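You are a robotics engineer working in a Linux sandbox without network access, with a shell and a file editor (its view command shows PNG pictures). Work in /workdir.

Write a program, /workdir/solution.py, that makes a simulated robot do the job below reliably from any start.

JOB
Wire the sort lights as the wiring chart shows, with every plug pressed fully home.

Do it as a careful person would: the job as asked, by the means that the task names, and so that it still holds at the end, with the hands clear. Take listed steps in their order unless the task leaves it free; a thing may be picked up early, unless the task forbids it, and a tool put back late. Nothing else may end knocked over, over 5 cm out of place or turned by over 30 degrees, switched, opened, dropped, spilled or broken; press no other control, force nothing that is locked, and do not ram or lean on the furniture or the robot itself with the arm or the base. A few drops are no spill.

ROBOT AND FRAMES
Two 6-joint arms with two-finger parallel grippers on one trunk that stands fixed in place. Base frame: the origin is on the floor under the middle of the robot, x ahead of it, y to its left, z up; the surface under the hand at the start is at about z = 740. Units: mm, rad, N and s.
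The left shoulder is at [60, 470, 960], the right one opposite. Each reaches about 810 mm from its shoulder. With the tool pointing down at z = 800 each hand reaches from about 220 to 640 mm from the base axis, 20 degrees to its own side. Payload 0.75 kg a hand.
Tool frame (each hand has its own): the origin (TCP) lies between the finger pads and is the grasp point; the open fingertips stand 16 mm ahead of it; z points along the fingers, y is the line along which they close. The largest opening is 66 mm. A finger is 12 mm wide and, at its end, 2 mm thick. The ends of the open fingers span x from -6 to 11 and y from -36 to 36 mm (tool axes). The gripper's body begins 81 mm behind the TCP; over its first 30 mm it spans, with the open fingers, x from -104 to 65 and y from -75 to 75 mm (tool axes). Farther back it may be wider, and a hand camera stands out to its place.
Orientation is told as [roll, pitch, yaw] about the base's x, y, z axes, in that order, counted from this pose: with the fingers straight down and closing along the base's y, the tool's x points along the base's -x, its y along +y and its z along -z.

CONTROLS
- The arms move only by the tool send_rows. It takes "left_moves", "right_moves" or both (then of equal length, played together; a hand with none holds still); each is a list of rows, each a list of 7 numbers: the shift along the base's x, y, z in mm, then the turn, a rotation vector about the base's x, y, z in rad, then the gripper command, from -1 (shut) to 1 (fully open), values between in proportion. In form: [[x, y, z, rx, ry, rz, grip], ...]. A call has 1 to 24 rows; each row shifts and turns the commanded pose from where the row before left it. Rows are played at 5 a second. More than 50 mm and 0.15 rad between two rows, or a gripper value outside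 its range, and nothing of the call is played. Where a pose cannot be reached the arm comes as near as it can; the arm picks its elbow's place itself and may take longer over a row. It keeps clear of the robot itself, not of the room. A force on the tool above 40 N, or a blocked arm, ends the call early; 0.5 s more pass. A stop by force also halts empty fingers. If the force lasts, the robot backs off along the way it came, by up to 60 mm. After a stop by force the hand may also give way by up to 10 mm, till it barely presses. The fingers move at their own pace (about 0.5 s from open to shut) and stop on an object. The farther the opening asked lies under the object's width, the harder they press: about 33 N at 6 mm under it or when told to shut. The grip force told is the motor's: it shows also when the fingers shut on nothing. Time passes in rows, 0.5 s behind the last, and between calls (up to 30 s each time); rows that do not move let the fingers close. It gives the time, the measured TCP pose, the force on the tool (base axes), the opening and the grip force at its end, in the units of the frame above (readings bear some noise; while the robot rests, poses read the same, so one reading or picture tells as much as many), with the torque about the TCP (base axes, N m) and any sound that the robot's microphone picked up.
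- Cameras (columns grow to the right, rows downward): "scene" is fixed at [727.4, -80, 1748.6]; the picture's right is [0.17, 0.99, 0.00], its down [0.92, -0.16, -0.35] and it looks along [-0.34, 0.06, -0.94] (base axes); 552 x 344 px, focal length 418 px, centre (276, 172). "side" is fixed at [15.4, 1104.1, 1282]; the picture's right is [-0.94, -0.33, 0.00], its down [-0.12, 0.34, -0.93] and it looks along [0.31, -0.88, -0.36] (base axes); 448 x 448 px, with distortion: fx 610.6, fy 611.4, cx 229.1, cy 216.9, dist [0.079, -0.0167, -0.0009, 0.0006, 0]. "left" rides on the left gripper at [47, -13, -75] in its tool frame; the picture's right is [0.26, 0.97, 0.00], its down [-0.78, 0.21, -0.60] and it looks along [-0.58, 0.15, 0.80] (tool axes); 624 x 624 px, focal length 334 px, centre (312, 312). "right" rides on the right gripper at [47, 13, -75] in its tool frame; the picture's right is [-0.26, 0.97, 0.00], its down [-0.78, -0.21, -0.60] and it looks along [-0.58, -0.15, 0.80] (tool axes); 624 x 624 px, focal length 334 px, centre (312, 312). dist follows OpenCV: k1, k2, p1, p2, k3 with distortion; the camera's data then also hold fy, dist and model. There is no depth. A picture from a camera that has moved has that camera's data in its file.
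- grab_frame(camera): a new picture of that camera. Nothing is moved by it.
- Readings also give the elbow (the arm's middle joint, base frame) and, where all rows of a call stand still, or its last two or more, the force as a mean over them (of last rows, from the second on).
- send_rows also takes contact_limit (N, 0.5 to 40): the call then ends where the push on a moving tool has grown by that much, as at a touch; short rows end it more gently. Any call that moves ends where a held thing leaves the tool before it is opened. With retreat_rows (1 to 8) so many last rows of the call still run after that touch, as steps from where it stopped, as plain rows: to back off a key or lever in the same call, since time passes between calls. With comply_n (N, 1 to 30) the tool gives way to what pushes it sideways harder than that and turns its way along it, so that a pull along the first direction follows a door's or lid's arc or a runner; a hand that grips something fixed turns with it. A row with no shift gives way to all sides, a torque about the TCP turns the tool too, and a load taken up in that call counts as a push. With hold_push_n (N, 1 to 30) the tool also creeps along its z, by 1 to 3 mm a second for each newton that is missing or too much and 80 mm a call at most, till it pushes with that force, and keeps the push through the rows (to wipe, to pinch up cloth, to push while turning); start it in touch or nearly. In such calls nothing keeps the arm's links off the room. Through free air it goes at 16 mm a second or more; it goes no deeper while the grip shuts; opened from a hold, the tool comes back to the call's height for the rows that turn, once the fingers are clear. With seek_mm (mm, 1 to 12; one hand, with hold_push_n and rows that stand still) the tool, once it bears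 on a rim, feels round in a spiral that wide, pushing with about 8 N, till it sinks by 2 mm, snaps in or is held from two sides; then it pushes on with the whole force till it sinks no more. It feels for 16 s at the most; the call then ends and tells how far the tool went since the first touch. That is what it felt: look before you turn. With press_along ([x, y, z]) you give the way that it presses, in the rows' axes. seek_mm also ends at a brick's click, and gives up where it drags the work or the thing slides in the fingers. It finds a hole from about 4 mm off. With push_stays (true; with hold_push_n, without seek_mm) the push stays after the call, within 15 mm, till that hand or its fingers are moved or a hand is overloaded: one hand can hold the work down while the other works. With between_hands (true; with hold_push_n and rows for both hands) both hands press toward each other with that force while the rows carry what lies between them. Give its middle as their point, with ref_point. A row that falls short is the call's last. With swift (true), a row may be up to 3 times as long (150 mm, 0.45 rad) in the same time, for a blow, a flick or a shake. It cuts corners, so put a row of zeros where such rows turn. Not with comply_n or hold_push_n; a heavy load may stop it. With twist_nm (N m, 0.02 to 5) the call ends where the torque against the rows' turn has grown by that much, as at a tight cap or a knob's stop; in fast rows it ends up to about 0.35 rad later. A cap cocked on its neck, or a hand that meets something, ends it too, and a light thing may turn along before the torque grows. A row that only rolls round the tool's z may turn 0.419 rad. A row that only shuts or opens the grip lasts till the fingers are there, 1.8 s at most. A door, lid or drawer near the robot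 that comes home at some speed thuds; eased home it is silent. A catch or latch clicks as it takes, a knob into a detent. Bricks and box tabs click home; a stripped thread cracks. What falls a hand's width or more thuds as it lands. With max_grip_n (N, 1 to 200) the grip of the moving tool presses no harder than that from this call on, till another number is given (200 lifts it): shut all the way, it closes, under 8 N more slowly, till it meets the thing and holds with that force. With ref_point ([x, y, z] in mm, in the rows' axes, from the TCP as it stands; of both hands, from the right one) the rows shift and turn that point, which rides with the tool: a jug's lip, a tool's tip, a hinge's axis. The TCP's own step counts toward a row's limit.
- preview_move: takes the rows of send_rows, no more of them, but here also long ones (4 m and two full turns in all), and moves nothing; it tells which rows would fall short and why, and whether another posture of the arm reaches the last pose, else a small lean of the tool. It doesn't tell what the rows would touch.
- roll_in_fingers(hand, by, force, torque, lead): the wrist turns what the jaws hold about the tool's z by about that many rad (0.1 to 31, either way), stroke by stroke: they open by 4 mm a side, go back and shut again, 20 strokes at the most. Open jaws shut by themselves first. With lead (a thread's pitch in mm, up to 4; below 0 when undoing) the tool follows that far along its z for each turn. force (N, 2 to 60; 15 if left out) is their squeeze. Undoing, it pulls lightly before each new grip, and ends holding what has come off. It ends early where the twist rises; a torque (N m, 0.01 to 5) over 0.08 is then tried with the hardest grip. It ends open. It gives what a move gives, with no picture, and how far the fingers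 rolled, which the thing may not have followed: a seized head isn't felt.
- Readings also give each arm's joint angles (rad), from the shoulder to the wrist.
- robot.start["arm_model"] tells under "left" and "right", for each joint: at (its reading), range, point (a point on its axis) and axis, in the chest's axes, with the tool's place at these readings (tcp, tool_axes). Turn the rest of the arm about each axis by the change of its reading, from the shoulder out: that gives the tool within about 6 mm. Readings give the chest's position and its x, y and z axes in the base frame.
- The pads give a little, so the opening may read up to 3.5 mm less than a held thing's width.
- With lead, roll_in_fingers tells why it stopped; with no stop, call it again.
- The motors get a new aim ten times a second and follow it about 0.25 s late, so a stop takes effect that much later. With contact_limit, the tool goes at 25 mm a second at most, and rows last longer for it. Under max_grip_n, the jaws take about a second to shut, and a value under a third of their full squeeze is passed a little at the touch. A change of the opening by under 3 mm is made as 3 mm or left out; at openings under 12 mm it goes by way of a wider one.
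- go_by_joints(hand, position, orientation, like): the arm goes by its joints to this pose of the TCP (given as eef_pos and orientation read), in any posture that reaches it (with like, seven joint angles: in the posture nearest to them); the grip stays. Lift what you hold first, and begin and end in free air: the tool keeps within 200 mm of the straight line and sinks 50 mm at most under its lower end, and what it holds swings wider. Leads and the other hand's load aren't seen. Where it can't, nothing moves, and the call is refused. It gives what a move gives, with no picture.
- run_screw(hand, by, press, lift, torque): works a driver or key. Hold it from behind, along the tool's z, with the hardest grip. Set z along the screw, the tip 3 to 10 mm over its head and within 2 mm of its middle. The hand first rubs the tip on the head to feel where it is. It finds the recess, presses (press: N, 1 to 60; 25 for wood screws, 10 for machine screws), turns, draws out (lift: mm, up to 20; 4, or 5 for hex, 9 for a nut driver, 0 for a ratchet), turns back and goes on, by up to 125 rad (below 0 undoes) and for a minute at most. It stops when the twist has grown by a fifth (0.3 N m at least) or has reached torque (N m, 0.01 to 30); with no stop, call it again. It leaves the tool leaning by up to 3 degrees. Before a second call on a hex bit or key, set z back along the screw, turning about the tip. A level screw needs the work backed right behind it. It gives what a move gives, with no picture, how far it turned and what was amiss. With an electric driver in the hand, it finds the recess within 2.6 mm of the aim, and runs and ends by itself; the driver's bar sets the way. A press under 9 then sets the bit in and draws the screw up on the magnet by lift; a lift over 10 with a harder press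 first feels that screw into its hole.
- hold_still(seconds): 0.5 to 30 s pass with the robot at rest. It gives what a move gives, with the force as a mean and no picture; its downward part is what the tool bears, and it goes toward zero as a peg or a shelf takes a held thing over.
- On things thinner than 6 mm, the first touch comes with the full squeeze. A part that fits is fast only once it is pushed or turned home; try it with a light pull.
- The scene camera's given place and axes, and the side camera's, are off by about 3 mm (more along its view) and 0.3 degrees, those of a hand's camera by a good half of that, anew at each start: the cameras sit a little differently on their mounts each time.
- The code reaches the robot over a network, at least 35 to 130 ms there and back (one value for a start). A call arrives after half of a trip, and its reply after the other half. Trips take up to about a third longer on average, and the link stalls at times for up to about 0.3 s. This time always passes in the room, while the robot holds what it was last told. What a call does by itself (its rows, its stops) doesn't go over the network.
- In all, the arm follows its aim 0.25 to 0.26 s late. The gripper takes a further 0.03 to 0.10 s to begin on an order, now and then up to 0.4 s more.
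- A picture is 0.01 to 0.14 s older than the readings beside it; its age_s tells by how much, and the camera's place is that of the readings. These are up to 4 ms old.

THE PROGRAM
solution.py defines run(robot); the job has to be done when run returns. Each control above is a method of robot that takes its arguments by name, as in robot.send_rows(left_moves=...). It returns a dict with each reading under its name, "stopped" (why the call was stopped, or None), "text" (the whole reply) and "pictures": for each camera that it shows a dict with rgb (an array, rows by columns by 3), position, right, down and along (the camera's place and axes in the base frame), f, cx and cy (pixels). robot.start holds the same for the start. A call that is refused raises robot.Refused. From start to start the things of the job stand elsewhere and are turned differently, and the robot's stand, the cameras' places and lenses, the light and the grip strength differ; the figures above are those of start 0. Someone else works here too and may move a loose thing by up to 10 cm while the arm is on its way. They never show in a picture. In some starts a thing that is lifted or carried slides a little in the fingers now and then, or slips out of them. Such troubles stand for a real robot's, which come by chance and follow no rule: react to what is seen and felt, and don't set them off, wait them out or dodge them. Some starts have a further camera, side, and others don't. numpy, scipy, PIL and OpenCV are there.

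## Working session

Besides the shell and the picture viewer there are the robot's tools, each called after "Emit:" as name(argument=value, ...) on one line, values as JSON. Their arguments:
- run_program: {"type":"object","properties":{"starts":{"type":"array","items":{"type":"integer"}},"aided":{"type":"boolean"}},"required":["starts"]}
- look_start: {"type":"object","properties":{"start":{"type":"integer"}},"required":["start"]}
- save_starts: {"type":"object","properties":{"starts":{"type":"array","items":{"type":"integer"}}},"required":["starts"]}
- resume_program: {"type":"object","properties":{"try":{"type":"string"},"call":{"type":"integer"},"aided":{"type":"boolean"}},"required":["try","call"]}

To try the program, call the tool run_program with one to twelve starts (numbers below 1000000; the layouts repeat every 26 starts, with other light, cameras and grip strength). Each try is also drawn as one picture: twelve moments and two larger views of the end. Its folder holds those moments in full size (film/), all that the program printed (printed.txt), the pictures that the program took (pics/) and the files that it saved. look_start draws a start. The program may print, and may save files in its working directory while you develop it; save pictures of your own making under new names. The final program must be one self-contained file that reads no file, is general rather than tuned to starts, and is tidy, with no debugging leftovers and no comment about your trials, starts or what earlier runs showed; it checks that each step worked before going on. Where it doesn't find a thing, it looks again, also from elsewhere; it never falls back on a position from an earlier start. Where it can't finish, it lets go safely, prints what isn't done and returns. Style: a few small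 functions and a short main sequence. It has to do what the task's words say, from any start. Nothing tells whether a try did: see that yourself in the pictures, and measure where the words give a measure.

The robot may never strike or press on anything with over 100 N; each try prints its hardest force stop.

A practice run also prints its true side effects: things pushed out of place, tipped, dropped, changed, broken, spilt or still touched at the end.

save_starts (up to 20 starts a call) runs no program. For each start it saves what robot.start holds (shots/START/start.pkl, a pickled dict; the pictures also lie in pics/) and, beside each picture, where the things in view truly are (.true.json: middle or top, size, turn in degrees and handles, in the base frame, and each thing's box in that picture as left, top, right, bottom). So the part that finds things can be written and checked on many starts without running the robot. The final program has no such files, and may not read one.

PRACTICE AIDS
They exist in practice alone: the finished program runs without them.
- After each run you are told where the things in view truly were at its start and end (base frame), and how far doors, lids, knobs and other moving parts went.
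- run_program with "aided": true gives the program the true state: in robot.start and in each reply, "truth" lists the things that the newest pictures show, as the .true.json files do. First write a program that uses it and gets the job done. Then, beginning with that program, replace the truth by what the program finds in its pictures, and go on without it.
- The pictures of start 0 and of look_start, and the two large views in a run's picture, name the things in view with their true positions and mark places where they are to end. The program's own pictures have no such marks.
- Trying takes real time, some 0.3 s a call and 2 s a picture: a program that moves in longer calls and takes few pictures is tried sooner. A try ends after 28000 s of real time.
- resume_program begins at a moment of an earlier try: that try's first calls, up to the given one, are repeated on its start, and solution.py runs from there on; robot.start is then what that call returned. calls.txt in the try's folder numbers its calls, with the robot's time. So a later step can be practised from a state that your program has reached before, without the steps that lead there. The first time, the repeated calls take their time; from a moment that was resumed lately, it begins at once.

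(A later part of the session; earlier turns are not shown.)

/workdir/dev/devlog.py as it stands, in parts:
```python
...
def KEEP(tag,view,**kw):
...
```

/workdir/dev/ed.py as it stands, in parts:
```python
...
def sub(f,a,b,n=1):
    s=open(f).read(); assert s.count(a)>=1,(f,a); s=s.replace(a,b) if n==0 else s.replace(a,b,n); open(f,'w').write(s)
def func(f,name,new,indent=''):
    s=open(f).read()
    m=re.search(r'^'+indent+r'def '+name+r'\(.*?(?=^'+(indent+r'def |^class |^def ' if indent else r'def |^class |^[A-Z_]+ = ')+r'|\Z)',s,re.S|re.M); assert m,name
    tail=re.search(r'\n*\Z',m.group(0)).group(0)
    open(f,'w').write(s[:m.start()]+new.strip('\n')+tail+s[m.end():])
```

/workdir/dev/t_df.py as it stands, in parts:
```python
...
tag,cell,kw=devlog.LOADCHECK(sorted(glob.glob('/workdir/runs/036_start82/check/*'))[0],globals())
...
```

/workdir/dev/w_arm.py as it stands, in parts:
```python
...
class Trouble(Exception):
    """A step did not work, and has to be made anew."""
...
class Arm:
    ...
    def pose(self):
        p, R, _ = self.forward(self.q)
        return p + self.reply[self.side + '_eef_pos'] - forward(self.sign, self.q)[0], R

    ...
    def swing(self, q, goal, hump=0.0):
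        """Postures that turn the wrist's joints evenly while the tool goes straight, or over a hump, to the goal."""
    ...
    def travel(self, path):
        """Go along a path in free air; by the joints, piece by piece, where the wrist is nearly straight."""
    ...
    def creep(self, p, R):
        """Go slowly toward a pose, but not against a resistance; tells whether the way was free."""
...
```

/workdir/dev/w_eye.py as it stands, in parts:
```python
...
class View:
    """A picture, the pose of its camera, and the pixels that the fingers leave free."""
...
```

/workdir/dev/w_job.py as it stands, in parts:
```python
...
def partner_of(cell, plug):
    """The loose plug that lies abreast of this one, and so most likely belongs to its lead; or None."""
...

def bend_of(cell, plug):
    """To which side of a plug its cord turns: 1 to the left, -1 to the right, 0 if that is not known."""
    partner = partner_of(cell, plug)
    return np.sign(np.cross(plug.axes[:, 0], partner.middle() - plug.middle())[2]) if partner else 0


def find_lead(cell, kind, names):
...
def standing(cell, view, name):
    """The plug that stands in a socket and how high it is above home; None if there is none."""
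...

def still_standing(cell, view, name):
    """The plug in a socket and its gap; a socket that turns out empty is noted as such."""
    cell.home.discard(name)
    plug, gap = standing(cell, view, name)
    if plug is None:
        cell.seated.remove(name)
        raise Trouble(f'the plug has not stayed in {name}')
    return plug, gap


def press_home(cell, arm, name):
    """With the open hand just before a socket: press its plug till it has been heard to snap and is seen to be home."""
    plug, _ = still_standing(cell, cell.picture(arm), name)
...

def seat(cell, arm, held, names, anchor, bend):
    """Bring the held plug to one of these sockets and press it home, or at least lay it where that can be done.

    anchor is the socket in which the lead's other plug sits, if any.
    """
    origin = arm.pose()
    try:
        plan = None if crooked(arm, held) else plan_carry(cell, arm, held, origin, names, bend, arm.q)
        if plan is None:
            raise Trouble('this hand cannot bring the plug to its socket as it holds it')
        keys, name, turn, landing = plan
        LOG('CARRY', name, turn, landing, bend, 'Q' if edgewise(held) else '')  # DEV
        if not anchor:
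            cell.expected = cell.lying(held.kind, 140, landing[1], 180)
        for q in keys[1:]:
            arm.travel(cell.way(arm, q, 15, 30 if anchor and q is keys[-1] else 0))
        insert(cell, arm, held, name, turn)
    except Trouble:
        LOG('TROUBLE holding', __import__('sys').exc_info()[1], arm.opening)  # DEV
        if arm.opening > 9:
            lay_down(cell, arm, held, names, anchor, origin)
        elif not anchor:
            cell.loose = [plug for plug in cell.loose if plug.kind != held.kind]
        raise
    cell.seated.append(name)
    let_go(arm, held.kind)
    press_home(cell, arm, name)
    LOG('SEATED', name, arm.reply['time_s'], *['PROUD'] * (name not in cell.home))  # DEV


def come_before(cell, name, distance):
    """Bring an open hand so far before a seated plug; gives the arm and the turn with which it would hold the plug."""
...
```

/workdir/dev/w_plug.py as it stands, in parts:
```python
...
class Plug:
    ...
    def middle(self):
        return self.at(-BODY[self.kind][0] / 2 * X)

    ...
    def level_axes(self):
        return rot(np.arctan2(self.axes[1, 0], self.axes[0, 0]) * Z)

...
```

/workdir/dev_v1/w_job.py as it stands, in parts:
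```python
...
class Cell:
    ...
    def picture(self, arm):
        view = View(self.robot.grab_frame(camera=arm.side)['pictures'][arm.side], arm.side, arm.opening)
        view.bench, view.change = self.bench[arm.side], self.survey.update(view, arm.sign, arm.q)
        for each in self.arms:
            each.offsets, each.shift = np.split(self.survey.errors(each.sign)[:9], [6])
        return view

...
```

```bash
cd /workdir && sed -n 290,425p dev/w_job.py
```

```text
    arm.line(p - 22 * R[:, 2], R, 8)
    arm.line(p - 12 * R[:, 2], R, 6)
    arm.settle(0 * Z, p - 9 * R[:, 2], R, 1.3, 3)
    try:
        arm.line(p - (1.5 if p[2] < floor + 1.5 else 0) * Z, R, 4)
    except Trouble as trouble:
        arm.set_opening(min(arm.opening + 30, 66))
        LOG('SPREAD', arm.opening, arm.pose()[0] - p, arm.reply[arm.side + '_force'])  # DEV
        raise Trouble('the fingers do not come down beside the plug') from trouble


def pick(cell, grasp, names):
    """Take a plug, and tell how it sits in the fingers."""
    arm, (_, width, thickness) = grasp.arm, BODY[grasp.plug.kind]
    try:
        grasp = come_near(cell, grasp, names)
    finally:
        cell.tried.append(grasp)
    descend(arm, *grasp.pose)
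    p, R = arm.pose()
    arm.set_opening(0)
    taken = grasp.plug.carried(-R.T @ p, R.T)
    lean = np.degrees(np.arctan2(taken.axes[0, 0], taken.axes[2, 0]))
    LOG('picked', arm.opening, arm.reply[arm.side + '_grip_force'], taken.place, grasp.lean, np.degrees(np.arcsin(taken.axes[1, 0])), lean)  # DEV
    if not thickness - 3.5 < arm.opening < np.hypot(width, thickness) + 2:
        raise Trouble('the fingers do not hold the plug')
    held = held_pose(taken.kind, lean, width > thickness and arm.opening < (width + thickness) / 2 - 1.3)
    held.place = taken.place * [1, 0, 1]
    return held


def resting_places(cell, kind, names, anchor, y, far):
    """Cost and pose of the places near y where a plug could lie flat for a hand that reaches one of the sockets."""
    def takes(arm, pose):
        return any(roomy(q) and strain(q) < 2.5 for q in arm.postures(*pose)) and cell.clearance(*pose) > 8

    grips = [(arm, lean) for arm in cell.arms for lean in (48, 56, 64, 72)
             if any(entries(cell, arm, held_pose(kind, lean), names))]
    if anchor:
        spots = itertools.product((205, 175, 145), cell.before_row(y + np.arange(-180, 181, 30)), (180, 145, 215))
    else:
        spots = itertools.product((150, 120, 90), cell.before_row(y + np.arange(-480, 481, 20)), (0, -25, 25))
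    for before, across, heading in spots:
        plug = cell.lying(kind, before, across, heading)
        if not anchor or np.linalg.norm(plug.place - cell.socket(anchor)) < 250:
            doubt = np.mean([not any(takes(arm, grasp_pose(plug, lean, skew)) for arm, lean in grips)
                             for skew in (-18, 0, 18)])
            crowd = ramp(free_room(cell, [plug.place, plug.at(-40 * X)]), 55, 15)
            astray = abs(across - y) / 70 + abs(before - (205 if far else 145)) / 30 + 2 * abs(plug.axes[1, 0])
            yield 12 * doubt + 5 * crowd + astray + np.random.rand(), plug


def resting_poses(cell, held, plug):
    """Tool poses that set a held plug down there, and their costs; one held edgewise is tipped either way by turns."""
    slants = [(35, 25), (35, 155), (25, 33), (25, 147)] if edgewise(held) else [(0, 0), (15, 0), (30, 0)]
    for pitch, roll in slants:
        tipped = Plug(held.kind, plug.place, plug.axes @ rot(np.radians(pitch) * Y) @ rot(np.radians(roll) * X))
        p, R = tool_for(held, plug.place + (BENCH + 4 - tipped.lowest()) * Z, tipped.axes)
        if cell.clearance(p, R) > 2:
            yield p, R, 5 * ((roll > 90) == cell.turnovers % 2) if edgewise(held) else pitch / 20


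def stretching(cell, anchor, plug, p, R):
    """The poses that draw a seated lead nearly straight before its plug is laid, so that the cord's bend lies flat."""
    out = (plug.place - cell.socket(anchor)) * (X + Y)
    reaches = 295, 270, 245, np.linalg.norm(out)
    return [[(p + 50 * Z + unit(out) * reach - out, R, (295 - reach) / 20) for reach in reaches]]


def plan_rest(cell, arm, held, names, anchor, origin):
    """Pose of the plug, postures and last tool pose of the best way to lay it down; else of the way back to origin."""
    awry = anchor and (edgewise(held) or crooked(arm, held))
    y = np.mean([cell.socket(name)[1] for name in (*names, anchor)]) if anchor else origin[0][1]
    options = []
    for cost, plug in sorted(resting_places(cell, held.kind, names, anchor, y, awry), key=COST):
        if options and cost > min(map(COST, options)):
            break
        for p, R, more in resting_poses(cell, held, plug):
            poses = lifting(held, arm.pose(), False) + (stretching(cell, anchor, plug, p, R) if awry else [])
            way, keys = route(arm, poses + [[(p + 45 * Z, R, 0)], [(p, R, 0)]], arm.q)
            if keys:
                options.append((cost + more + 0.5 * way, plug, keys[1:-1], (p, R)))
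    if options:
        return min(options, key=COST)[1:]
    _, keys = route(arm, [[(*drawn_back(origin, 0, 30), 0)]], arm.q)
    return held.carried(*origin), keys[1:], drawn_back(origin, 0, 3)


def lay_down(cell, arm, held, names, anchor, origin):
    """Put the plug flat on the bench, where a hand can take it and bring it to its socket."""
    plug, keys, pose = plan_rest(cell, arm, held, names, anchor, origin)
    LOG('LAY DOWN', plug.middle(), describe(plug), describe(held.carried(*pose)))  # DEV
    cell.loose, cell.expected, cell.turnovers = cell.loose + [plug], plug, cell.turnovers + edgewise(held)
    for q in keys:
        arm.travel(cell.way(arm, q, 15))
    arm.line(*pose, 10)
    arm.set_opening(BODY[held.kind][1] + 14)
    arm.back_off(40, 30)


# ---------------------------------------------------------------------------------------------------------------------
# Seating a plug

FINGER_CORNER = np.array([10.0, 0.0, 16.0])  # in tool axes; it presses on a plug's back
HOME_GAP = 0.45  # the most that may be seen between a plug's body and its unit
PROBES = (  # where the tip is set down, ahead of and aside from the socket as seen, after each new picture
    ((0, 0), (-2, 0), (2, 0)), ((-1, 1.6), (1, -1.6), (-4, 0), (4, 0)), ((-1, -1.6), (1, 1.6), (0, 0), (-6, 0), (6, 0)))


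def held_in_view(arm, view, held):
    """Measure the plug in the fingers, where it may have slid or turned."""
    def fit(spread, aheads, pitches):
        starts = [np.array([ahead, 0, 0, 0, pitch, 0])[order] for ahead in aheads for pitch in pitches]
        return fit_near(view, held.carried(p, R), np.array(spread)[order], starts)

    (p, R), order = arm.pose(), [0, 2, 1, 3, 5, 4] if edgewise(held) else [0, 1, 2, 3, 4, 5]
    found = fit([3, 1.5, 3, 0.02, 0.08, 0.02], [0], [-0.08, 0, 0.08])
    if found.score < 0.38:
        slid = fit([8, 1.5, 5, 0.03, 0.4, 0.03], [-7, 0, 7], [-0.35, 0, 0.35])
        found = slid if slid.score > found.score + 0.09 else found
    expected = held.carried(p, R)  # DEV
    KEEP('held', view, plug=found, before=expected)  # DEV
    LOG('held', found.score, (found.place - expected.place) @ expected.axes, np.degrees(turn_of(expected.axes.T @ found.axes)))  # DEV
    return found.carried(-R.T @ p, R.T)


def socket_in_view(cell, view, name, turn=0):
    """Place of the socket and axes for its plug, as this picture shows them."""
    place, axes = seated_pose(cell, name, turn)
    if view.change is None:
        return place, axes
    seen_from, back = view.place + view.change[:3], rot(-view.change[3:])
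    LOG('socket', name, view.place + back @ (place - seen_from) - place, np.degrees(view.change[3:]))  # DEV
    return view.place + back @ (place - seen_from), back @ axes
```

```bash
cd /workdir && cat dev/w_cell.py; cat dev/t_cr.py; cat dev/s.sh; ls dev | tr '\n' ' '
```

```text
from w_plug import *

# ---------------------------------------------------------------------------------------------------------------------
# Moving and looking about the bench

HAND_SLICES = (  # z, and the x and y of points on the hand, in tool axes
    (-10, (-10, 10), (-22, 22)), (-35, (-16, 16), (-32, 32)), (-60, (-22, 22), (-42, 0, 42)),
    (-81, (-32, 32), (-75, -38, 0, 38, 75)), (-111, (-32, 32), (-75, 0, 75)), (-170, (-40, 40), (-40, 40)),
    (-72, (65,), (-25, 25)), (-100, (65,), (-25, 25)),
    (-81, (-104, -80, -55), (-22, 0, 22)), (-120, (-104, -70), (-22, 22)))
HAND_POINTS = np.array([(x, y, z) for z, xs, ys in HAND_SLICES for x in xs for y in ys], float)
FIXTURES = [  # boxes from the controller's middle socket: bench, units, their lamps, chart
    ((-900, -900, -200), (900, 900, BENCH - TOP)), ((FRONT, -560, -50), (BACK, 266, 0)),
    ((BAND, -560, -50), (BACK, 266, 26)), ((115, -600, -50), (400, 400, 300))]
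TRUNK = np.array([(-300, -610, 0), (187, 610, 845)])


def roomy(q):
    """Whether a posture leaves every joint some way to go."""
    return q[1] < 1.13 and 0.6 < q[2] < 2.85 and max(abs(q[3]), abs(q[5])) < 2.9


def strain(q):
    """How poor a posture is: nearly stretched, nearly folded, or with the wrist nearly straight or wound up."""
    stretched, wound = max(ramp(q[1], 1.0, 1.13), ramp(q[2], 0.9, 0.6)), ramp(max(abs(q[3]), abs(q[5])), 2.3, 2.9)
    return 3 * stretched + 3 * ramp(q[2], 2.55, 2.85) + 3 * ramp(abs(q[4]), 0.45, 0.15) + 2 * wound


def detour(arm, a, b):
    """The cost of going between two postures, with the turning that the tool does beyond need."""
    def angle(A, B):
        return np.arccos(np.clip((np.sum(A * B) - 1) / 2, -1, 1))

    turns = [arm.forward(a + t * (b - a))[1] for t in (0, 0.25, 0.5, 0.75, 1)]
    return 0.2 * np.abs(b - a)[3:].sum() + 1.5 * (sum(map(angle, turns, turns[1:])) - angle(turns[0], turns[-1]))


def route(arm, poses, start=None):
    """Cost and postures of the cheapest way through a list of poses, each with its choices of (place, axes, cost)."""
    def onward(way, q, cost):
        total, path = way
        return total + cost + (detour(arm, path[-1], q) if path else 0), path + [q]

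    ways = [(0.0, [] if start is None else [start])]
    for choices in poses:
        options = [(q, cost + 0.5 * strain(q)) for p, R, cost in choices for q in arm.postures(p, R) if roomy(q)]
        ways = [min((onward(way, *option) for way in ways), key=COST) for option in options]
        if not ways:
            return np.inf, []
    return min(ways, key=COST)


def patch(middle, deep, wide):
    """A grid of points round a place."""
    shares = np.linspace(-1, 1, 7)
    return np.array([middle + a * deep * X + b * wide * Y for a in shares for b in shares])


class Cell:
    """The two arms, and what is known of the bench."""

    def __init__(self, robot):
        self.robot = robot
        self.arms = [Arm(robot, 'left'), Arm(robot, 'right')]
        self.survey = Survey(*locate_row(robot.start['pictures']))
        self.busy = list(self.arms)  # the arms that are not parked
        self.seated, self.home = [], set()  # the sockets that hold a plug, and those in which it is home
        self.loose, self.untouched = [], []  # the plugs on the bench, and those of leads that are not in work
        self.expected = None  # where the loose plug of the lead in work should lie
        self.tried, self.turnovers = [], 0  # the grasps so far, and how often a plug was tipped over
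        self.eyes = {arm.side: View(robot.start['pictures'][arm.side], arm.side) for arm in self.arms}  # in tool axes
        for arm in self.arms:
            (p, R), eye = arm.pose(), self.eyes[arm.side]
            eye.place, eye.axes, eye.bench = (eye.place - p) @ R, R.T @ eye.axes, bench_colour(eye)

    def socket(self, name):
        return self.survey.point(SOCKETS[name] * Y)

    def bench(self, before, y):
        """The place on the bench that lies so far before the line of sockets."""
        return np.array([self.survey.state[0] - before, y, BENCH])

    def lying(self, kind, before, y, heading):
        """A plug that would lie flat at such a place, with its tip this way (degrees)."""
        return Plug(kind, self.bench(before, y) + 7 * Z, rot(np.radians(heading) * Z))

    def before_row(self, ys):
        """Those of these places across the bench that lie before the row, and not beyond its ends."""
        return [y for y in ys if -545 < y - self.survey.state[1] < 215]

    def picture(self, arm):
        """A new view from this hand; it also refines what is known of the arms' errors."""
        view = View(self.robot.grab_frame(camera=arm.side)['pictures'][arm.side], arm.side, arm.opening)
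        view.bench, view.change = self.eyes[arm.side].bench, self.survey.update(view, arm.sign, arm.q, self.seated)
        for each in self.arms:
            each.offsets, each.shift = np.split(self.survey.errors(each.sign)[:9], [6])
        return view

    def clearance(self, p, R, arches=False):
        """How far the hand, its fingertips aside, stays from fixtures, trunk and seated plugs, or their cords too."""
        reach = np.array([45, 20, 130]) if arches else np.array([7, 9, 45])
        plugs = [(SOCKETS[name] * Y - reach, SOCKETS[name] * Y + reach) for name in self.seated]
        low, high = np.transpose([*FIXTURES, TRUNK - self.survey.state[:3], *plugs], (1, 0, 2))
        points = (p + HAND_POINTS @ R.T - self.survey.state[:3])[:, None]
        outside = np.maximum(low - points, points - high)
        return (np.linalg.norm(np.maximum(outside, 0), axis=2) + np.minimum(outside.max(2), 0)).min()

    def way(self, arm, q, margin, hump=0, arches=False):
        """A path to a posture, with as small a hump as keeps the hand clear."""
        def room(path):
            return min(self.clearance(*arm.forward(each)[:2], arches) for each in path)

        margin = min(margin, room([arm.q, q]) - 3)
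        paths = [arm.swing(arm.q, q, hump + more) for more in (0, 40, 90, 160)]
        return next((path for path in paths if room(path) > margin), max(paths, key=room))

    def move(self, arm, q):
        """Bring an empty hand to a posture: straight by the joints where that is clear."""
        room = [self.clearance(*arm.forward(arm.q + t * (q - arm.q))[:2], True) for t in np.linspace(0, 1, 16)]
        if min(room) < min(30, room[0] - 3, room[-1] - 3) or not arm.jump(q):
            arm.travel(self.way(arm, q, 30, arches=True))

    def park(self, arm):
        place = parking_place(arm.sign)
        options = [q for roll in (0, 180) for q in arm.postures(place, tool_axes(25 * arm.sign, 10, roll))]
        self.move(arm, min(options, key=lambda q: np.abs(q - arm.q).sum()))
        self.busy = [each for each in self.busy if each is not arm]

    def go(self, arm, q):
        """Bring an empty hand to a posture, once the other arm is out of the way."""
        for other in [each for each in self.busy if each is not arm]:
            self.park(other)
        self.busy = [arm]
        self.move(arm, q)

    def viewpoints(self, arm, points, distance, wish):
        """Cost, arm and posture of the ways in which the hand's camera can see these points."""
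        mount, eye = self.eyes[arm.side], copy.copy(self.eyes[arm.side])
        for yaw, tilt, roll, low in itertools.product(range(-90, 91, 30), (-15, 5, 25, 45), (0, 180), (-0.12, -0.3)):
            R = tool_axes(yaw, tilt, roll)
            sight = R @ unit(np.array([low, -0.06 * arm.sign, 1]))
            eye.place, eye.axes = points.mean(0) - distance * sight, R @ mount.axes
            p = eye.place - R @ mount.place
            postures = [q for q in arm.postures(p, R) if roomy(q)]
            if postures and self.clearance(p, R) > 25:
                cost = 14 * (1 - eye.shows(points).mean()) + 4 * np.linalg.norm(sight - unit(wish))
                cost += 5 * ramp(self.clearance(p, R, True), 40, 0) + 1.5 * (arm not in self.busy)
                yield from ((cost + 0.7 * strain(q) + np.abs(q - arm.q).sum() / 4, arm, q) for q in postures)

    def look(self, points, distance, wish, arms):
        """A picture of these points, taken about along the wished direction with the fingers open."""
        options = [option for arm in arms for option in self.viewpoints(arm, points, distance, wish)]
        if not options:
            raise Trouble('there is no place to look from')
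        _, arm, q = min(options, key=COST)
        self.go(arm, q)
        if arm.opening < 60:
            arm.set_opening(66)
        return self.picture(arm)

    def look_for_plugs(self, points, distance, wish=-Z, arms=None):
        """The loose plugs on a patch of the bench; they replace what was remembered there."""
        def in_sight(plug):
            return view.shows(plug.middle() + CORNERS * [14, 14, 0]).all() and abs(plug.middle()[1] - ys.mean()) < 220

        view, row = self.look(points, distance, wish, arms or self.arms), self.survey.state[0]
        xs, ys = np.arange(row - 330, row - 10, 1.5), points[:, 1].mean() + np.arange(-240, 240, 1.5)
        found = [plug for kind in BODY for plug in spot_plugs(view, kind, xs, ys)
                 if in_sight(plug) and 35 < row - plug.middle()[0] < 300]
        self.loose = apart_from([old for old in self.loose if not in_sight(old)], found) + found
        KEEP('look', view, plugs=found)  # DEV
        LOG('look', points.mean(0), view.shows(points).mean(), *[(p.kind[0], *p.middle()[:2].round().astype(int).tolist(), round(describe(p)[0]), round(p.score, 2)) for p in found])  # DEV
        return found

    def calibrate(self):
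        """Let each hand see the row from postures that differ much, which brings out the errors of its joints."""
        def cost(option):
            return option[0] - 2.5 * min((np.linalg.norm(option[2] - old) for old in used), default=0)

        for arm in self.arms:
            y = np.clip(-270 * arm.sign, self.socket('D IN')[1], self.socket('SCANNER DATA')[1])
            points, wish, used = patch(self.bench(-10, y) + (TOP - BENCH) * Z, 40, 100), 0.5 * X - Z, []
            options = [option for distance in (190, 260) for option in self.viewpoints(arm, points, distance, wish)]
            for _ in range(4):
                used.append(min(options, key=cost)[2])
                self.go(arm, used[-1])
                self.picture(arm)

    def sweep(self):
        """Look over the whole bench before the row."""
        for y in np.linspace(220, -460, 5) + self.survey.state[1]:
            self.look_for_plugs(patch(self.bench(135, y), 85, 115), 310, arms=[self.arms[int(y < 0)]])

from k import *
import re
out=[]
for f in sorted(glob.glob('/workdir/runs/03[02]*/keep/*near.pkl')+glob.glob('/workdir/runs/02[3-7]*/keep/*near.pkl')):
    try: tag,v,kw=ld(f)
    except Exception as e: continue
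    p=kw['plug']; p.view=v
    if v.bench is None or p.score<.45: continue
    txt=open(os.path.dirname(f)+'/../log.txt').read()
    row=[float(a) for a in re.findall(r'CARRY .*?\[(\S+) \S+ 740',txt)]
    if not row: continue
    row=row[0]+215
    m=lead_mask(v,'link')
    sides=[]
    for k in (1,-1):
        pts=np.array([(a - GRIP_BACK, k * (BODY[p.kind][1] / 2 + b), 0) for a in range(-12, 13, 2) for b in (4,6,8,10)])
        sides.append(sample(m,v.project(p.middle()+(pts+15*X)@p.level_axes().T)).mean())
    after=txt[txt.index('KEEP %d near'%int(os.path.basename(f)[:3])):]
    after=after[:after.index('CHECK',after.index('step')-12) if 'step' in after else None]
    pk=re.search(r'picked (\S+)',after); tr=re.search(r'TROUBLE (.{0,50})',after)
    out.append((max(sides),row-p.middle()[0],p.middle()[2],describe(p)[1],p.kind,f,pk and pk.group(1),tr and tr.group(1)))
pickle.dump(out,open('/tmp/cr.pkl','wb'))
print(len(out))
for o in sorted(out,key=lambda o:-o[0])[:45]: print('%.2f d%.0f z%.0f pitch%.0f'%o[:4],o[4],o[5][14:],o[6],o[7])
print('near row'); 
for o in sorted(out,key=lambda o:o[1])[:25]: print('%.2f d%.0f z%.0f pitch%.0f'%o[:4],o[4],o[5][14:],o[6],o[7])
#!/bin/bash
# summary of a run
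for r in /workdir/runs/$1*; do echo "== $r"; grep -a "${2:-PLAN\|SEATED\|TROUBLE\|LAY\|standing}" $r/log.txt | cut -c1-${3:-170}; grep -a -A20 Traceback $r/printed.txt | tail -n 4;  grep -a "Not done\|All leads" $r/printed.txt; done
__pycache__ a.png b.png ba.pkl base.py build.py c.png c0.py cal.pkl cal0.py cal1.py dev_err.py devlog.py e1.py e2.py e3.py ed.py exp.py k.py kin.py m0.png m1.png m2.png mont.py near2.npy ortho.py p.py plot.py reg.pkl replay.py resume.txt rowfit0.py s.sh st2.py st3.py st4.py st5.py st6.py st7.py st8.py t_c.py t_cal.py t_chart.py t_col.py t_cr.py t_df.py t_flip.py t_h.py t_held.py t_keep.py t_lay.py t_len.py t_near.py t_near2.py t_q.py t_reach.py t_rec.py t_reg.py t_row.py t_sc.py t_sc2.py t_smoke.py t_spot.py t_spot2.py t_stand.py t_v.py v.py w_arm.py w_cell.py w_eye.py w_job.py w_plug.py 
```

```bash
cd /workdir && mkdir -p dev_v7 && cp dev/w_*.py dev_v7/ && grep -a -h "CARRY" runs/0{26,27,30,32,36}*/log.txt | awk '{ if ($0 ~ /None/) a["anch"]++; else if ($0 ~ /\] 0 /) a["zero"]++; else a["bend"]++ } END {for (k in a) print k, a[k]}'; grep -a "CARRY" runs/0{26,27,30,32,36}*/log.txt | grep "\] 0 " | cut -c1-120; cat dev/w_plug.py
```

```text
anch 239
bend 217
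zero 23
runs/026_start12/log.txt:CARRY CONTROLLER DATA 0 [338.9 125.2 740.0] 0 
runs/026_start12/log.txt:CARRY CONTROLLER DATA 0 [338.8 125.4 740.0] 0 
runs/026_start12/log.txt:CARRY CONTROLLER DATA 0 [338.9 125.4 740.0] 0 
runs/026_start12/log.txt:CARRY CONTROLLER DATA 0 [339.0 125.3 740.0] 0 
runs/026_start15/log.txt:CARRY A OUT 0 [337.4 -132.5 740.0] 0 
runs/027_start17/log.txt:CARRY CONTROLLER DATA 0 [339.2 151.9 740.0] 0 
runs/027_start19/log.txt:CARRY CONTROLLER DATA 0 [341.4 93.3 740.0] 0 
runs/027_start20/log.txt:CARRY CONTROLLER DATA 0 [337.8 115.9 740.0] 0 
runs/027_start22/log.txt:CARRY D OUT 0 [337.8 -293.7 740.0] 0 
runs/027_start22/log.txt:CARRY CONTROLLER DC 0 [338.2 294.5 740.0] 0 
runs/027_start33/log.txt:CARRY CONTROLLER OUT 0 [334.7 -40.4 740.0] 0 
runs/027_start51/log.txt:CARRY A OUT 0 [337.7 -179.2 740.0] 0 
runs/030_start52/log.txt:CARRY CONTROLLER DATA 0 [333.1 132.9 740.0] 0 
runs/030_start53/log.txt:CARRY CONTROLLER DATA 0 [292.6 101.0 740.0] 0 
runs/030_start56/log.txt:CARRY C OUT 0 [342.0 -147.6 740.0] 0 
runs/030_start56/log.txt:CARRY A IN 0 [341.4 211.3 740.0] 0 
runs/030_start60/log.txt:CARRY CONTROLLER DC 0 [337.3 343.7 740.0] 0 
runs/032_start64/log.txt:CARRY B OUT 0 [342.6 -118.3 740.0] 0 
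runs/032_start64/log.txt:CARRY D OUT 0 [343.0 -294.5 740.0] 0 
runs/032_start64/log.txt:CARRY D OUT 0 [343.0 -294.5 740.0] 0 
runs/032_start64/log.txt:CARRY CONTROLLER DATA 0 [341.7 124.5 740.0] 0 
runs/036_start38/log.txt:CARRY CONTROLLER DATA 0 [341.5 244.3 740.0] 0 
runs/036_start90/log.txt:CARRY CONTROLLER DATA 180 [340.1 244.9 740.0] 0 Q
from w_eye import *

# ---------------------------------------------------------------------------------------------------------------------
# Seeing the plugs

# Length, width and thickness of each kind of plug's body, and of its metal shell.
BODY = {'link': (28.0, 17.0, 14.0), 'scanner': (30.0, 18.0, 13.0), 'power': (30.0, 13.0, 13.0)}
SHELL = {'link': (13.0, 11.7, 8.0), 'scanner': (9.0, 12.0, 4.5), 'power': (10.0, 5.5, 5.5)}
CORD = ((4, 3.2), (6, 2.9), (11, 2.2), (14, 2.2), (17, 2.2))  # distance behind the body, and radius there


class Plug:
    """The middle of a plug body's front face, and its axes: toward the tip, along its width, along its thickness."""

    def __init__(self, kind, place, axes, score=0.0, view=None):
        self.kind, self.place, self.axes, self.score, self.view = kind, place, axes, score, view

    def at(self, local):
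        return self.place + local @ self.axes.T

    def moved(self, change):
        """The plug shifted, and turned about its middle, in its own axes."""
        pivot = -BODY[self.kind][0] / 2 * X
        axes = self.axes @ rot(change[3:6])
        return Plug(self.kind, self.at(pivot + change[:3]) - axes @ pivot, axes, self.score, self.view)

    def carried(self, p, R):
        return Plug(self.kind, p + R @ self.place, R @ self.axes, self.score)

    def middle(self):
        return self.at(-BODY[self.kind][0] / 2 * X)

    def tip(self):
        return self.at(SHELL[self.kind][0] * X)

    def level_axes(self):
        return rot(np.arctan2(self.axes[1, 0], self.axes[0, 0]) * Z)

    def lowest(self):
        body = self.at((CORNERS - X) * BODY[self.kind] / 2 - 1.5 * CORNERS)
        shell = self.at((CORNERS + X) * SHELL[self.kind] / 2 - CORNERS)
        return min(body[:, 2].min() - 1.5, shell[:, 2].min() - 1)


def same_place(a, b, within):
    return np.linalg.norm((a.middle() - b.middle())[:2]) < within


def apart_from(plugs, others, within=15):
    """Those of these plugs that are at the place of none of the others."""
    return [plug for plug in plugs if not any(same_place(plug, other, within) for other in others)]


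def bench_colour(view):
    logs = np.log(view.rgb[view.free > 0] + 6)
    return np.median(logs[(logs[:, 1] - logs[:, 0] > 0.12) & (logs[:, 1] > logs[:, 2] - 0.05)], 0)


def lead_mask(view, kind):
    """How much each pixel looks like a lead of this kind; colours are taken against the bench's green."""
    if kind in view.masks:
        return view.masks[kind]
    red, green, blue = (np.log(blur(view.rgb, 0.8) + 6) - view.bench).transpose(2, 0, 1)
    warm, cold = red - green - 0.23, blue - green - 0.12
    orange = ramp(-cold / np.maximum(warm, 0.05), 0.35, 0.65)
    if kind == 'link':
        mask = ramp(warm, 0.08, 0.32) * orange
    elif kind == 'power':
        mask = ramp(warm, 0.2, 0.55) * (1 - orange)
    else:
        grey = ramp(warm + 0.6 * cold, -0.2, -0.08) * ramp(warm, 0.25, 0.1) * ramp(cold, 0.32, 0.18)
        mask = grey * ramp(green + 0.18 * view.axes[2, 2], 0.05, -0.2)  # faces seen from above are lit more brightly
    return view.masks.setdefault(kind, (mask * view.free).astype(np.float32))


def trace_cord(view, plug):
    """Pixels along the cord that leaves a plug, as far as it can be followed; it goes straight on at crossings."""
    mask, length = blur(lead_mask(view, plug.kind), 1.0), BODY[plug.kind][0]
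    back, at = view.project(plug.at(np.outer([-length + 2, -length - 3], X)))
    step, heading, path = np.linalg.norm(at - back), np.arctan2(*(at - back)[::-1]), [at]
    turns = np.linspace(-0.7, 0.7, 21)
    for _ in range(70):
        ways = step * np.c_[np.cos(heading + turns), np.sin(heading + turns)]
        support = sample(mask, path[-1] + ways[:, None] * np.arange(0.5, 2.6, 0.5)[:, None]).mean(1)
        best = np.argmax(support - 0.4 * turns ** 2)
        if support[best] < 0.2:
            break
        heading += turns[best]
        path.append(path[-1] + ways[best])


def cord_behind(view, plug):
    """The plug, turned end for end if a cord leaves only what was taken for its front."""
    turned = plug.moved(np.r_[0 * X, np.pi * Z])
    return turned if len(trace_cord(view, plug)) < 5 and len(trace_cord(view, turned)) > 11 else plug


def plug_pattern(kind, angle, pitch):
    """A filter for a body of the lead's colour with a cord behind it, and nothing such beside or before it."""
    length, width, thickness = BODY[kind]
    front = length / 2 + (7 if kind == 'scanner' else 0)
    a, b = np.meshgrid(*[np.arange(-22, 23) * pitch] * 2, indexing='ij')
    along, aside = a * np.cos(angle) + b * np.sin(angle), np.abs(b * np.cos(angle) - a * np.sin(angle))
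    parts = ((1.0, (np.abs(along) < length / 2 - 1) & (aside < (width + thickness) / 4 - 1.5)),
             (-0.7, (np.abs(along) < length / 2) & (aside > width / 2 + 3) & (aside < width / 2 + 9)),
             (-0.35, (along > front + 3) & (along < front + 13) & (aside < 4)),
             (-0.35, (along < -length / 2 - 4) & (along > -length / 2 - 12) & (aside > 6) & (aside < 11)),
             (0.35, (along < -length / 2 - 2) & (along > -length / 2 - 18) & (aside < 2.5)))
    return sum(weight * part / part.sum() for weight, part in parts).astype(np.float32)


def spot_plugs(view, kind, xs, ys):
    """The plugs of one kind that lie about level on this part of the bench."""
    z, length, angles = BENCH + 9, BODY[kind][0], np.radians(np.arange(0, 360, 10))
    mask, valid = view.from_above(lead_mask(view, kind) ** 2, xs, ys, z)
    scores = np.array([cv2.filter2D(mask, -1, plug_pattern(kind, angle, xs[1] - xs[0])) for angle in angles])
    best, found = scores.max(0) * cv2.erode(valid.astype(np.uint8), np.ones((19, 19))), []
    while best.max() > 0.92 and len(found) < 12:
        i, j = np.unravel_index(best.argmax(), best.shape)
        axes = rot(angles[scores[:, i, j].argmax()] * Z)
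        place = np.array([xs[i], ys[j], z]) + axes[:, 0] * length / 2
        found.append(cord_behind(view, Plug(kind, place, axes, float(best[i, j]), view)))
        for x, y, _ in found[-1].at(np.outer([-10, -length, -length - 12], X)):
            best[np.hypot(*np.meshgrid(xs - x, ys - y, indexing='ij')) < 13] = 0
    return found


def box_outline(view, plug, corners, radius):
    """Points (in the plug's axes), picture normals and radii on the outline of a rounded box; and its hull."""
    pixels = view.project(plug.at(corners))
    hull = cv2.convexHull(pixels.astype(np.float32), returnPoints=False).ravel()
    found = []
    for i, j in zip(hull, np.roll(hull, 1)):
        along = pixels[j] - pixels[i]
        if np.linalg.norm(along) > 5:
            normal = unit(along[::-1] * [-1, 1])
            normal *= np.sign(normal @ (pixels[i] - pixels.mean(0)))
            shares = np.linspace(0.06, 0.94, int(np.clip(np.linalg.norm(along) / 4, 3, 14)))
            found += [(corners[i] + t * (corners[j] - corners[i]), normal, radius) for t in shares]
    return found, pixels[hull].astype(np.float32)


def outline(view, plug):
    """Outline points, normals and radii of body, cord and shell, and which of them belong to the shell."""
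    def unhidden(parts):
        margin = 1.6 * view.f / np.linalg.norm(plug.place - view.place) + 2
        return [part for part in parts
                if cv2.pointPolygonTest(hull, view.project(plug.at(part[0])).tolist(), True) < -margin]

    body, shell = np.array(BODY[plug.kind]), np.array(SHELL[plug.kind])
    found, hull = box_outline(view, plug, (CORNERS - X) * body / 2 - 1.6 * CORNERS, 1.6)
    ends = view.project(plug.at(np.array([0 * X, -body[0] * X])))
    normal = unit((ends[1] - ends[0])[::-1] * [-1, 1] + 1e-6)
    found += unhidden((-(body[0] + back) * X, k * normal, radius) for back, radius in CORD for k in (1, -1))
    if plug.kind == 'power':
        metal = [(ahead * X, k * normal, shell[1] / 2) for ahead in np.linspace(2, 8, 5) for k in (1, -1)]
    else:
        metal = box_outline(view, plug, (CORNERS + X) * (shell - 1.5 * X) / 2 - 0.2 * CORNERS, 0.2)[0]
        metal = [part for part in metal if abs(part[1] @ normal) > 0.7]
    points, normals, radii = map(np.array, zip(*found, *unhidden(metal)))
    return points, normals, radii, np.arange(len(points)) >= len(found)


class Silhouette:
    """A plug's outline in one view, and the edges that the picture has near it."""

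    def __init__(self, view, plug):
        self.view, self.scale = view, view.f / np.linalg.norm(plug.place - view.place)
        self.mask, self.colour = -blur(lead_mask(view, plug.kind), 0.7), blur(np.sqrt(view.rgb), 0.7)

    def pixels(self, plug, sway):
        points = plug.at(self.points)
        radii = self.radii * self.view.f / np.linalg.norm(points - self.view.place, axis=1)
        return self.view.project(points) + self.normals * radii[:, None] + sway

    def search(self, plug, sway, span):
        """Find the edges of the lead's colour within span mm; with no span, any edge that is very near."""
        self.points, self.normals, self.radii, metal = outline(self.view, plug)
        pixels = self.pixels(plug, sway)
        if span:
            shift, strength = find_edges(self.view, self.mask, pixels, self.normals, max(round(span * self.scale), 3))
            self.trust = ramp(strength, 0, 0.15) ** 2 * ~metal
        else:
            shift, strength = find_edges(self.view, self.colour, pixels, self.normals, 2.5, True)
            self.trust = ramp(strength, 0, 0.5) ** 2
        self.edges = pixels + shift[:, None] * self.normals
        self.width = np.full(len(shift), max(span * self.scale / 3, 0.6))

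    def misfit(self, plug, sway):
        return np.sum((self.pixels(plug, sway) - self.edges) * self.normals, 1)


def fit_plug(views, start, doubts):
    """Fit a plug's outline to its pictures, of which all but the last may sway a little; the last gives the score.

    doubts(plug) tells how far a pose goes against what is known besides, in standard deviations.
    """
    def misfit(x):
        plug, pairs = start.moved(x), list(zip(shapes, x[6:].reshape(-1, 2)))
        sways = [sway / (shape.scale * (0.01 if shape is shapes[-1] else 1.5)) for shape, sway in pairs]
        return np.concatenate([shape.misfit(plug, sway) for shape, sway in pairs] + [doubts(plug)] + sways)

    shapes, x = [Silhouette(view, start) for view in views], np.zeros(6 + 2 * len(views))
    damping = np.diag(np.r_[[0.01] * 3, [10] * 3, np.zeros(len(x) - 6)])
    for span in (5.0, 4.0, 3.0, 2.0, 1.4, 0.0, 0.0):
        for shape, sway in zip(shapes, x[6:].reshape(-1, 2)):
            shape.search(start.moved(x), sway, span)
        trust, width = np.concatenate([(shape.trust, shape.width) for shape in shapes], 1)
        miss, J = slopes(misfit, x, 1e-3)
        step = np.zeros(len(x))
        for _ in range(4):
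            left = (miss + J @ step)[:len(trust)]
            weight = np.r_[trust / (1 + (left / width) ** 2) / (1.5 * width) ** 2, np.ones(len(miss) - len(trust))]
            step = -np.linalg.solve(J.T @ (J * weight[:, None]) + damping, J.T @ (weight * miss))
        x = x + step
    plug, agreement = start.moved(x), np.sqrt(trust) * np.exp(-(left / 0.9) ** 2)
    plug.score = float(agreement[-len(shapes[-1].trust):].mean() - 0.003 * np.sum(np.square(doubts(plug))))
    plug.view = views[-1]
    return plug


def fit_lying(views, seen):
    """The full pose of a plug that rests on the bench: flat or on its side, level or with its tip down."""
    def doubts(plug):
        return [(plug.lowest() - BENCH) / 2.0, plug.axes[2, 0] / 0.3, plug.axes[2, 1] * plug.axes[2, 2] / 0.2]

    sight, fits = unit(seen.middle() - views[0].place), []
    rolls = (0.0,) if seen.kind == 'power' else (0.0, np.pi / 2)
    backs = (0, 6) if seen.kind == 'scanner' else (0,)  # the shell of a grey plug may have been taken for its body
    for roll, pitch, back in itertools.product(rolls, (0.0, 0.35), backs):
        start = Plug(seen.kind, 0 * X, seen.level_axes() @ rot(pitch * Y) @ rot(roll * X))
        start.place = seen.middle() - start.middle() - back * seen.axes[:, 0]
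        start.place = start.place + sight * (BENCH - start.lowest()) / sight[2]
        fits.append(fit_plug(views, start, doubts))
    LOG('  lying', *[f'{p.score:.2f} {p.middle()[2]:.0f} {describe(p).round()}' for p in fits])  # DEV
    return max(fits, key=lambda plug: plug.score - 0.05 * abs(plug.axes[2, 1]))


def fit_near(view, expected, spread, starts):
    """The pose of a plug that is expected here; spread is in its own axes, starts are changes to try from."""
    def doubts(plug):
        return np.r_[(plug.middle() - expected.middle()) @ expected.axes, turn_of(expected.axes.T @ plug.axes)] / spread

    return max((fit_plug([view], expected.moved(np.array(start, float)), doubts) for start in starts), key=SCORE)


def describe(plug):  # DEV
    return np.degrees([np.arctan2(plug.axes[1, 0], plug.axes[0, 0]), -np.arcsin(plug.axes[2, 0]), np.arctan2(plug.axes[2, 1], plug.axes[2, 2])])  # DEV
```

```bash
cd /workdir/dev && cat > /tmp/e.py <<'EOF'
from ed import *
f='w_job.py'
func(f,'still_standing','''
def still_standing(cell, view, name):
    """The plug in a socket and its gap; a socket that looks empty from farther away too is noted as such."""
    cell.home.discard(name)
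    plug, gap = standing(cell, view, name)
    if plug:
        return plug, gap
    if standing(cell, cell.picture(come_before(cell, name, 100)[0]), name)[0]:
        raise Trouble(f'the plug in {name} is hidden from near by')
    cell.seated.remove(name)
    raise Trouble(f'the plug has not stayed in {name}')
''')
func(f,'bend_of','''
def bend_of(cell, plug):
    """To which side of a plug its cord turns: 1 to the left, -1 to the right, 0 if the lead lies in disorder."""
    partner = partner_of(cell, plug) if plug.level_axes()[0, 0] > 0.7 else None
    return np.sign(np.cross(plug.axes[:, 0], partner.middle() - plug.middle())[2]) if partner else 0
''')
sub(f,'''def seat(cell, arm, held, names, anchor, bend):''','''def draw_free(arm):
    """Raise a hanging lead gently till it is clear of all others, and let it down again."""
    q, (p, R) = arm.q, arm.pose()
    arm.creep(p + 290 * Z, R)
    KEEP('dbg', View(arm.robot.grab_frame(camera='scene')['pictures']['scene'], 'scene'))  # DEV
    arm.travel(arm.swing(arm.q, q))


def seat(cell, arm, held, names, anchor, bend):''')
EOF
python3 /tmp/e.py 2>&1 || PYTHONPATH=. python3 /tmp/e.py; cat t_df.py; cat devlog.py; sed -n 1,60p w_eye.py
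```

```text
Traceback (most recent call last):
  File "/tmp/e.py", line 1, in <module>
    from ed import *
ModuleNotFoundError: No module named 'ed'
from k import *
import re,collections,devlog
tag,cell,kw=devlog.LOADCHECK(sorted(glob.glob('/workdir/runs/036_start82/check/*'))[0],globals())
C=collections.Counter()
for f in glob.glob('/workdir/runs/03[026]*/log.txt'):
    L=open(f,errors='ignore').read().split('\n')
    for l in L:
        m=re.match(r'(?:follow|jump) (\w+) (?:\d+ )?\[\S+ \S+ 1030.0\] \[(.*?)\]',l)
        if not m: continue
        arm=cell.arms[m.group(1)=='right']; q=np.array(m.group(2).split(),float); p,R,_=arm.forward(q)
        res=None
        for up,pitch,yaw in itertools.product((290,240,180),(0,-.5,-1),(0,.6*arm.sign,-.6*arm.sign)):
            path=arm.straight(q,p+up*Z,rot(yaw*Z)@rot(pitch*Y)@R)
            if path and all(map(roomy,path)): res=(up,pitch,round(yaw*arm.sign,1),min(abs(x[4]) for x in path)>.2); break
        C[res]+=1
for k,v in C.most_common(): print(k,v)
import numpy as np, pickle, copy, os
_f=[None]; _n=[0]
def fmt(a):
    if isinstance(a,np.ndarray): return '['+' '.join(('%.3f' if np.abs(a).max()<.3 else '%.2f' if np.abs(a).max()<5 else '%.1f')%v for v in a.ravel())+']'
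    if isinstance(a,(float,np.floating)): return '%.2f'%a
    return str(a)
def LOG(*a):
    if os.environ.get('OFFLINE'):
        if os.environ['OFFLINE']=='v': print(*map(fmt,a))
        return
    if _f[0] is None: _f[0]=open('log.txt','w')
    print(*map(fmt,a),file=_f[0],flush=True)
def KEEP(tag,view,**kw):
    if os.environ.get('OFFLINE'): return
    import cv2
    _n[0]+=1; os.makedirs('keep',exist_ok=True); d={k:v for k,v in view.__dict__.items() if k not in('rgb','free','masks','log')}
    d['png']=cv2.imencode('.png',view.rgb.astype(np.uint8))[1]; d['freepng']=cv2.imencode('.png',view.free)[1]
    D=lambda u:{a:b for a,b in u.__dict__.items() if a in('kind','place','axes','score','crowding','ground')}
    kw={k:(D(v) if hasattr(v,'kind') else [D(u) for u in v] if isinstance(v,list) else v) for k,v in kw.items()}
    pickle.dump((tag,d,kw),open('keep/%03d_%s.pkl'%(_n[0],tag),'wb')); LOG('KEEP',_n[0],tag)

# ---- checkpoints: CHECK(cell,tag,**locals) ; resume with dev/resume.txt = run folder name
_G={}; _calls=[0]
def _rec(*a):
    with open('record.pkl','ab') as f: _P(f).dump(a)
class Counted:
    def __init__(s,r):
        s.__dict__['r']=r; np.random.seed(1)
        if os.path.exists('/workdir/dev/record'): _rec('start',None,dict(r.start))
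    def __getattr__(s,k):
        v=getattr(s.r,k)
        if k in('send_rows','go_by_joints','grab_frame','hold_still','preview_move'):
            def f(**kw):
                _calls[0]+=1
                if not os.path.exists('/workdir/dev/record'): return v(**kw)
                try: r=v(**kw)
                except s.r.Refused as e: _rec(k,kw,str(e)); raise
                _rec(k,kw,{a:b for a,b in r.items() if a!='pictures' or k=='grab_frame'}); return r
            return f
        return v
def _rebuild(name): c=_G[name]; return c.__new__(c)
def _grasp(t): return _G['Grasp'](*t)
def _unpng(b):
    import cv2; return cv2.imdecode(b,-1)
def _unpngf(b): return _unpng(b).astype(np.float32)
class _P(pickle.Pickler):
    def persistent_id(s,o): return 'robot' if isinstance(o,Counted) else None
    def reducer_override(s,o):
        import cv2
        if type(o).__name__=='Grasp' and not isinstance(o,type): return _grasp,(tuple(o),)
        if type(o).__name__ in('Cell','Arm','Survey','Plug','View') and not isinstance(o,type):
            d=dict(o.__dict__)
            if 'masks' in d: d['masks']={}
            if 'reply' in d: d['reply']={k:v for k,v in d['reply'].items() if k!='pictures'}
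            return _rebuild,(type(o).__name__,),d
        if isinstance(o,np.ndarray) and o.shape[:2]==(624,624): return (_unpngf if o.dtype==np.float32 else _unpng),(cv2.imencode('.png',o.astype(np.uint8))[1],)
        return NotImplemented
def CHECK(cell,tag,**kw):
    if os.environ.get('OFFLINE'): return
    os.makedirs('check',exist_ok=True)
    _P(open('check/%04d_%s.pkl'%(_calls[0],tag),'wb')).dump((tag,cell,kw)); LOG('CHECK',_calls[0],tag,max(a.reply['time_s'] for a in cell.arms))
def LOADCHECK(path,G,robot=None):
    _G.update(G); u=pickle.Unpickler(open(path,'rb')); u.persistent_load=lambda _:robot
    return u.load()
def RESUME(robot,G):
    import glob
    if robot.start.get('time_s',1)==0: return None
    run,call=open('/workdir/dev/resume.txt').read().split()[:2]
    tag,cell,kw=LOADCHECK(glob.glob(f'/workdir/runs/{run}*/check/{int(call):04d}_*')[-1],G,robot); _calls[0]=int(call); LOG('RESUMED',run,call,tag)
    if os.path.exists('/workdir/dev/after.py'):
        H=dict(G); H.update(kw); H['cell']=cell; exec(open('/workdir/dev/after.py').read(),H)
        if H.get('END'): raise SystemExit
    return cell
from w_arm import *

# ---------------------------------------------------------------------------------------------------------------------
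# Seeing the row of units; its measures are counted from the controller's middle socket

BENCH, TOP = 740.0, 782.0  # heights of the bench and of the units' tops
FRONT, BAND, BACK = -30.1, 33.8, 78.0  # x of the units' front edge, and of the coloured band behind the sockets
SLATE = (50, 62, 80)
UNITS = [  # y, width, colour of the band
    (229.9, 69.8, SLATE), (139.4, 80.2, SLATE), (0.0, 157.0, SLATE), (-142.8, 87.5, (170, 40, 40)),
    (-240.8, 87.5, (35, 65, 160)), (-338.9, 87.5, (190, 160, 20)), (-436.9, 87.5, (25, 100, 50)), (-525.8, 65.5, SLATE)]
SOCKETS = {  # y
    'POWER DC': 229.9, 'SCANNER DATA': 139.4, 'CONTROLLER DC': 50.6, 'CONTROLLER DATA': 0.0, 'CONTROLLER OUT': -50.6,
    'A IN': -120.8, 'A OUT': -164.8, 'B IN': -218.8, 'B OUT': -262.8, 'C IN': -316.9, 'C OUT': -360.9,
    'D IN': -414.9, 'D OUT': -458.9, 'BUZZER IN': -525.8}

# The outlines of the fingers in the left hand's picture, at openings of 66 and 16 mm.
FINGERS_WIDE = np.array([[(0, 199), (209, 195), (211, 232), (-22, 624), (-22, 624)],
                         [(624, 340), (415, 254), (403, 285), (462, 624), (624, 624)]])
FINGERS_NARROW = np.array([[(0, 226), (296, 217), (294, 252), (172, 624), (0, 624)],
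                           [(624, 344), (346, 234), (333, 268), (358, 624), (624, 624)]])


class View:
    """A picture, the pose of its camera, and the pixels that the fingers leave free."""

    def __init__(self, picture, side=None, opening=66.0):
        self.rgb, self.f = picture['rgb'].astype(np.float32), picture['f']
        self.centre = np.array([picture['cx'], picture['cy']]) - 0.5
        self.place = np.array(picture['position'], float)
        self.axes = Rotation.from_matrix(np.c_[picture['right'], picture['down'], picture['along']]).as_matrix()
        free = np.ones(self.rgb.shape[:2], np.uint8)
        if side:
            for finger in FINGERS_NARROW + (FINGERS_WIDE - FINGERS_NARROW) * (opening - 16) / 50:
                cv2.fillPoly(free, [finger.astype(np.int32)], 0)
        self.free = free[:, ::-1].copy() if side == 'right' else free
        self.masks, self.bench, self.change = {}, None, None

    def project(self, points, change=None):
        place, axes = (self.place, self.axes) if change is None else self.moved(change)
        local = (points - place) @ axes
        return self.centre + self.f * local[..., :2] / np.maximum(local[..., 2:], 1.0)

    def moved(self, change):
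        return self.place + change[:3], rot(change[3:]) @ self.axes

    def shows(self, points):
        """Which of these points are in plain sight, from not too far aside."""
        sights = points - self.place
        steep = -sights[..., 2] > np.hypot(sights[..., 0], sights[..., 1])
        return steep & (sample(self.free, self.project(points)) > 0)

    def on_plane(self, pixels, z):
        rays = np.c_[(pixels - self.centre) / self.f, np.ones(len(pixels))] @ self.axes.T
        return self.place + rays * (z - self.place[2]) / np.minimum(rays[:, 2:], -0.01)

    def from_above(self, image, xs, ys, z):
        """The image laid on a level plane (rows along x, columns along y), and where it is valid."""
        plane = np.stack([*np.meshgrid(xs, ys, indexing='ij'), np.full((len(xs), len(ys)), z)], -1)
        grid = self.project(plane).astype(np.float32)
```

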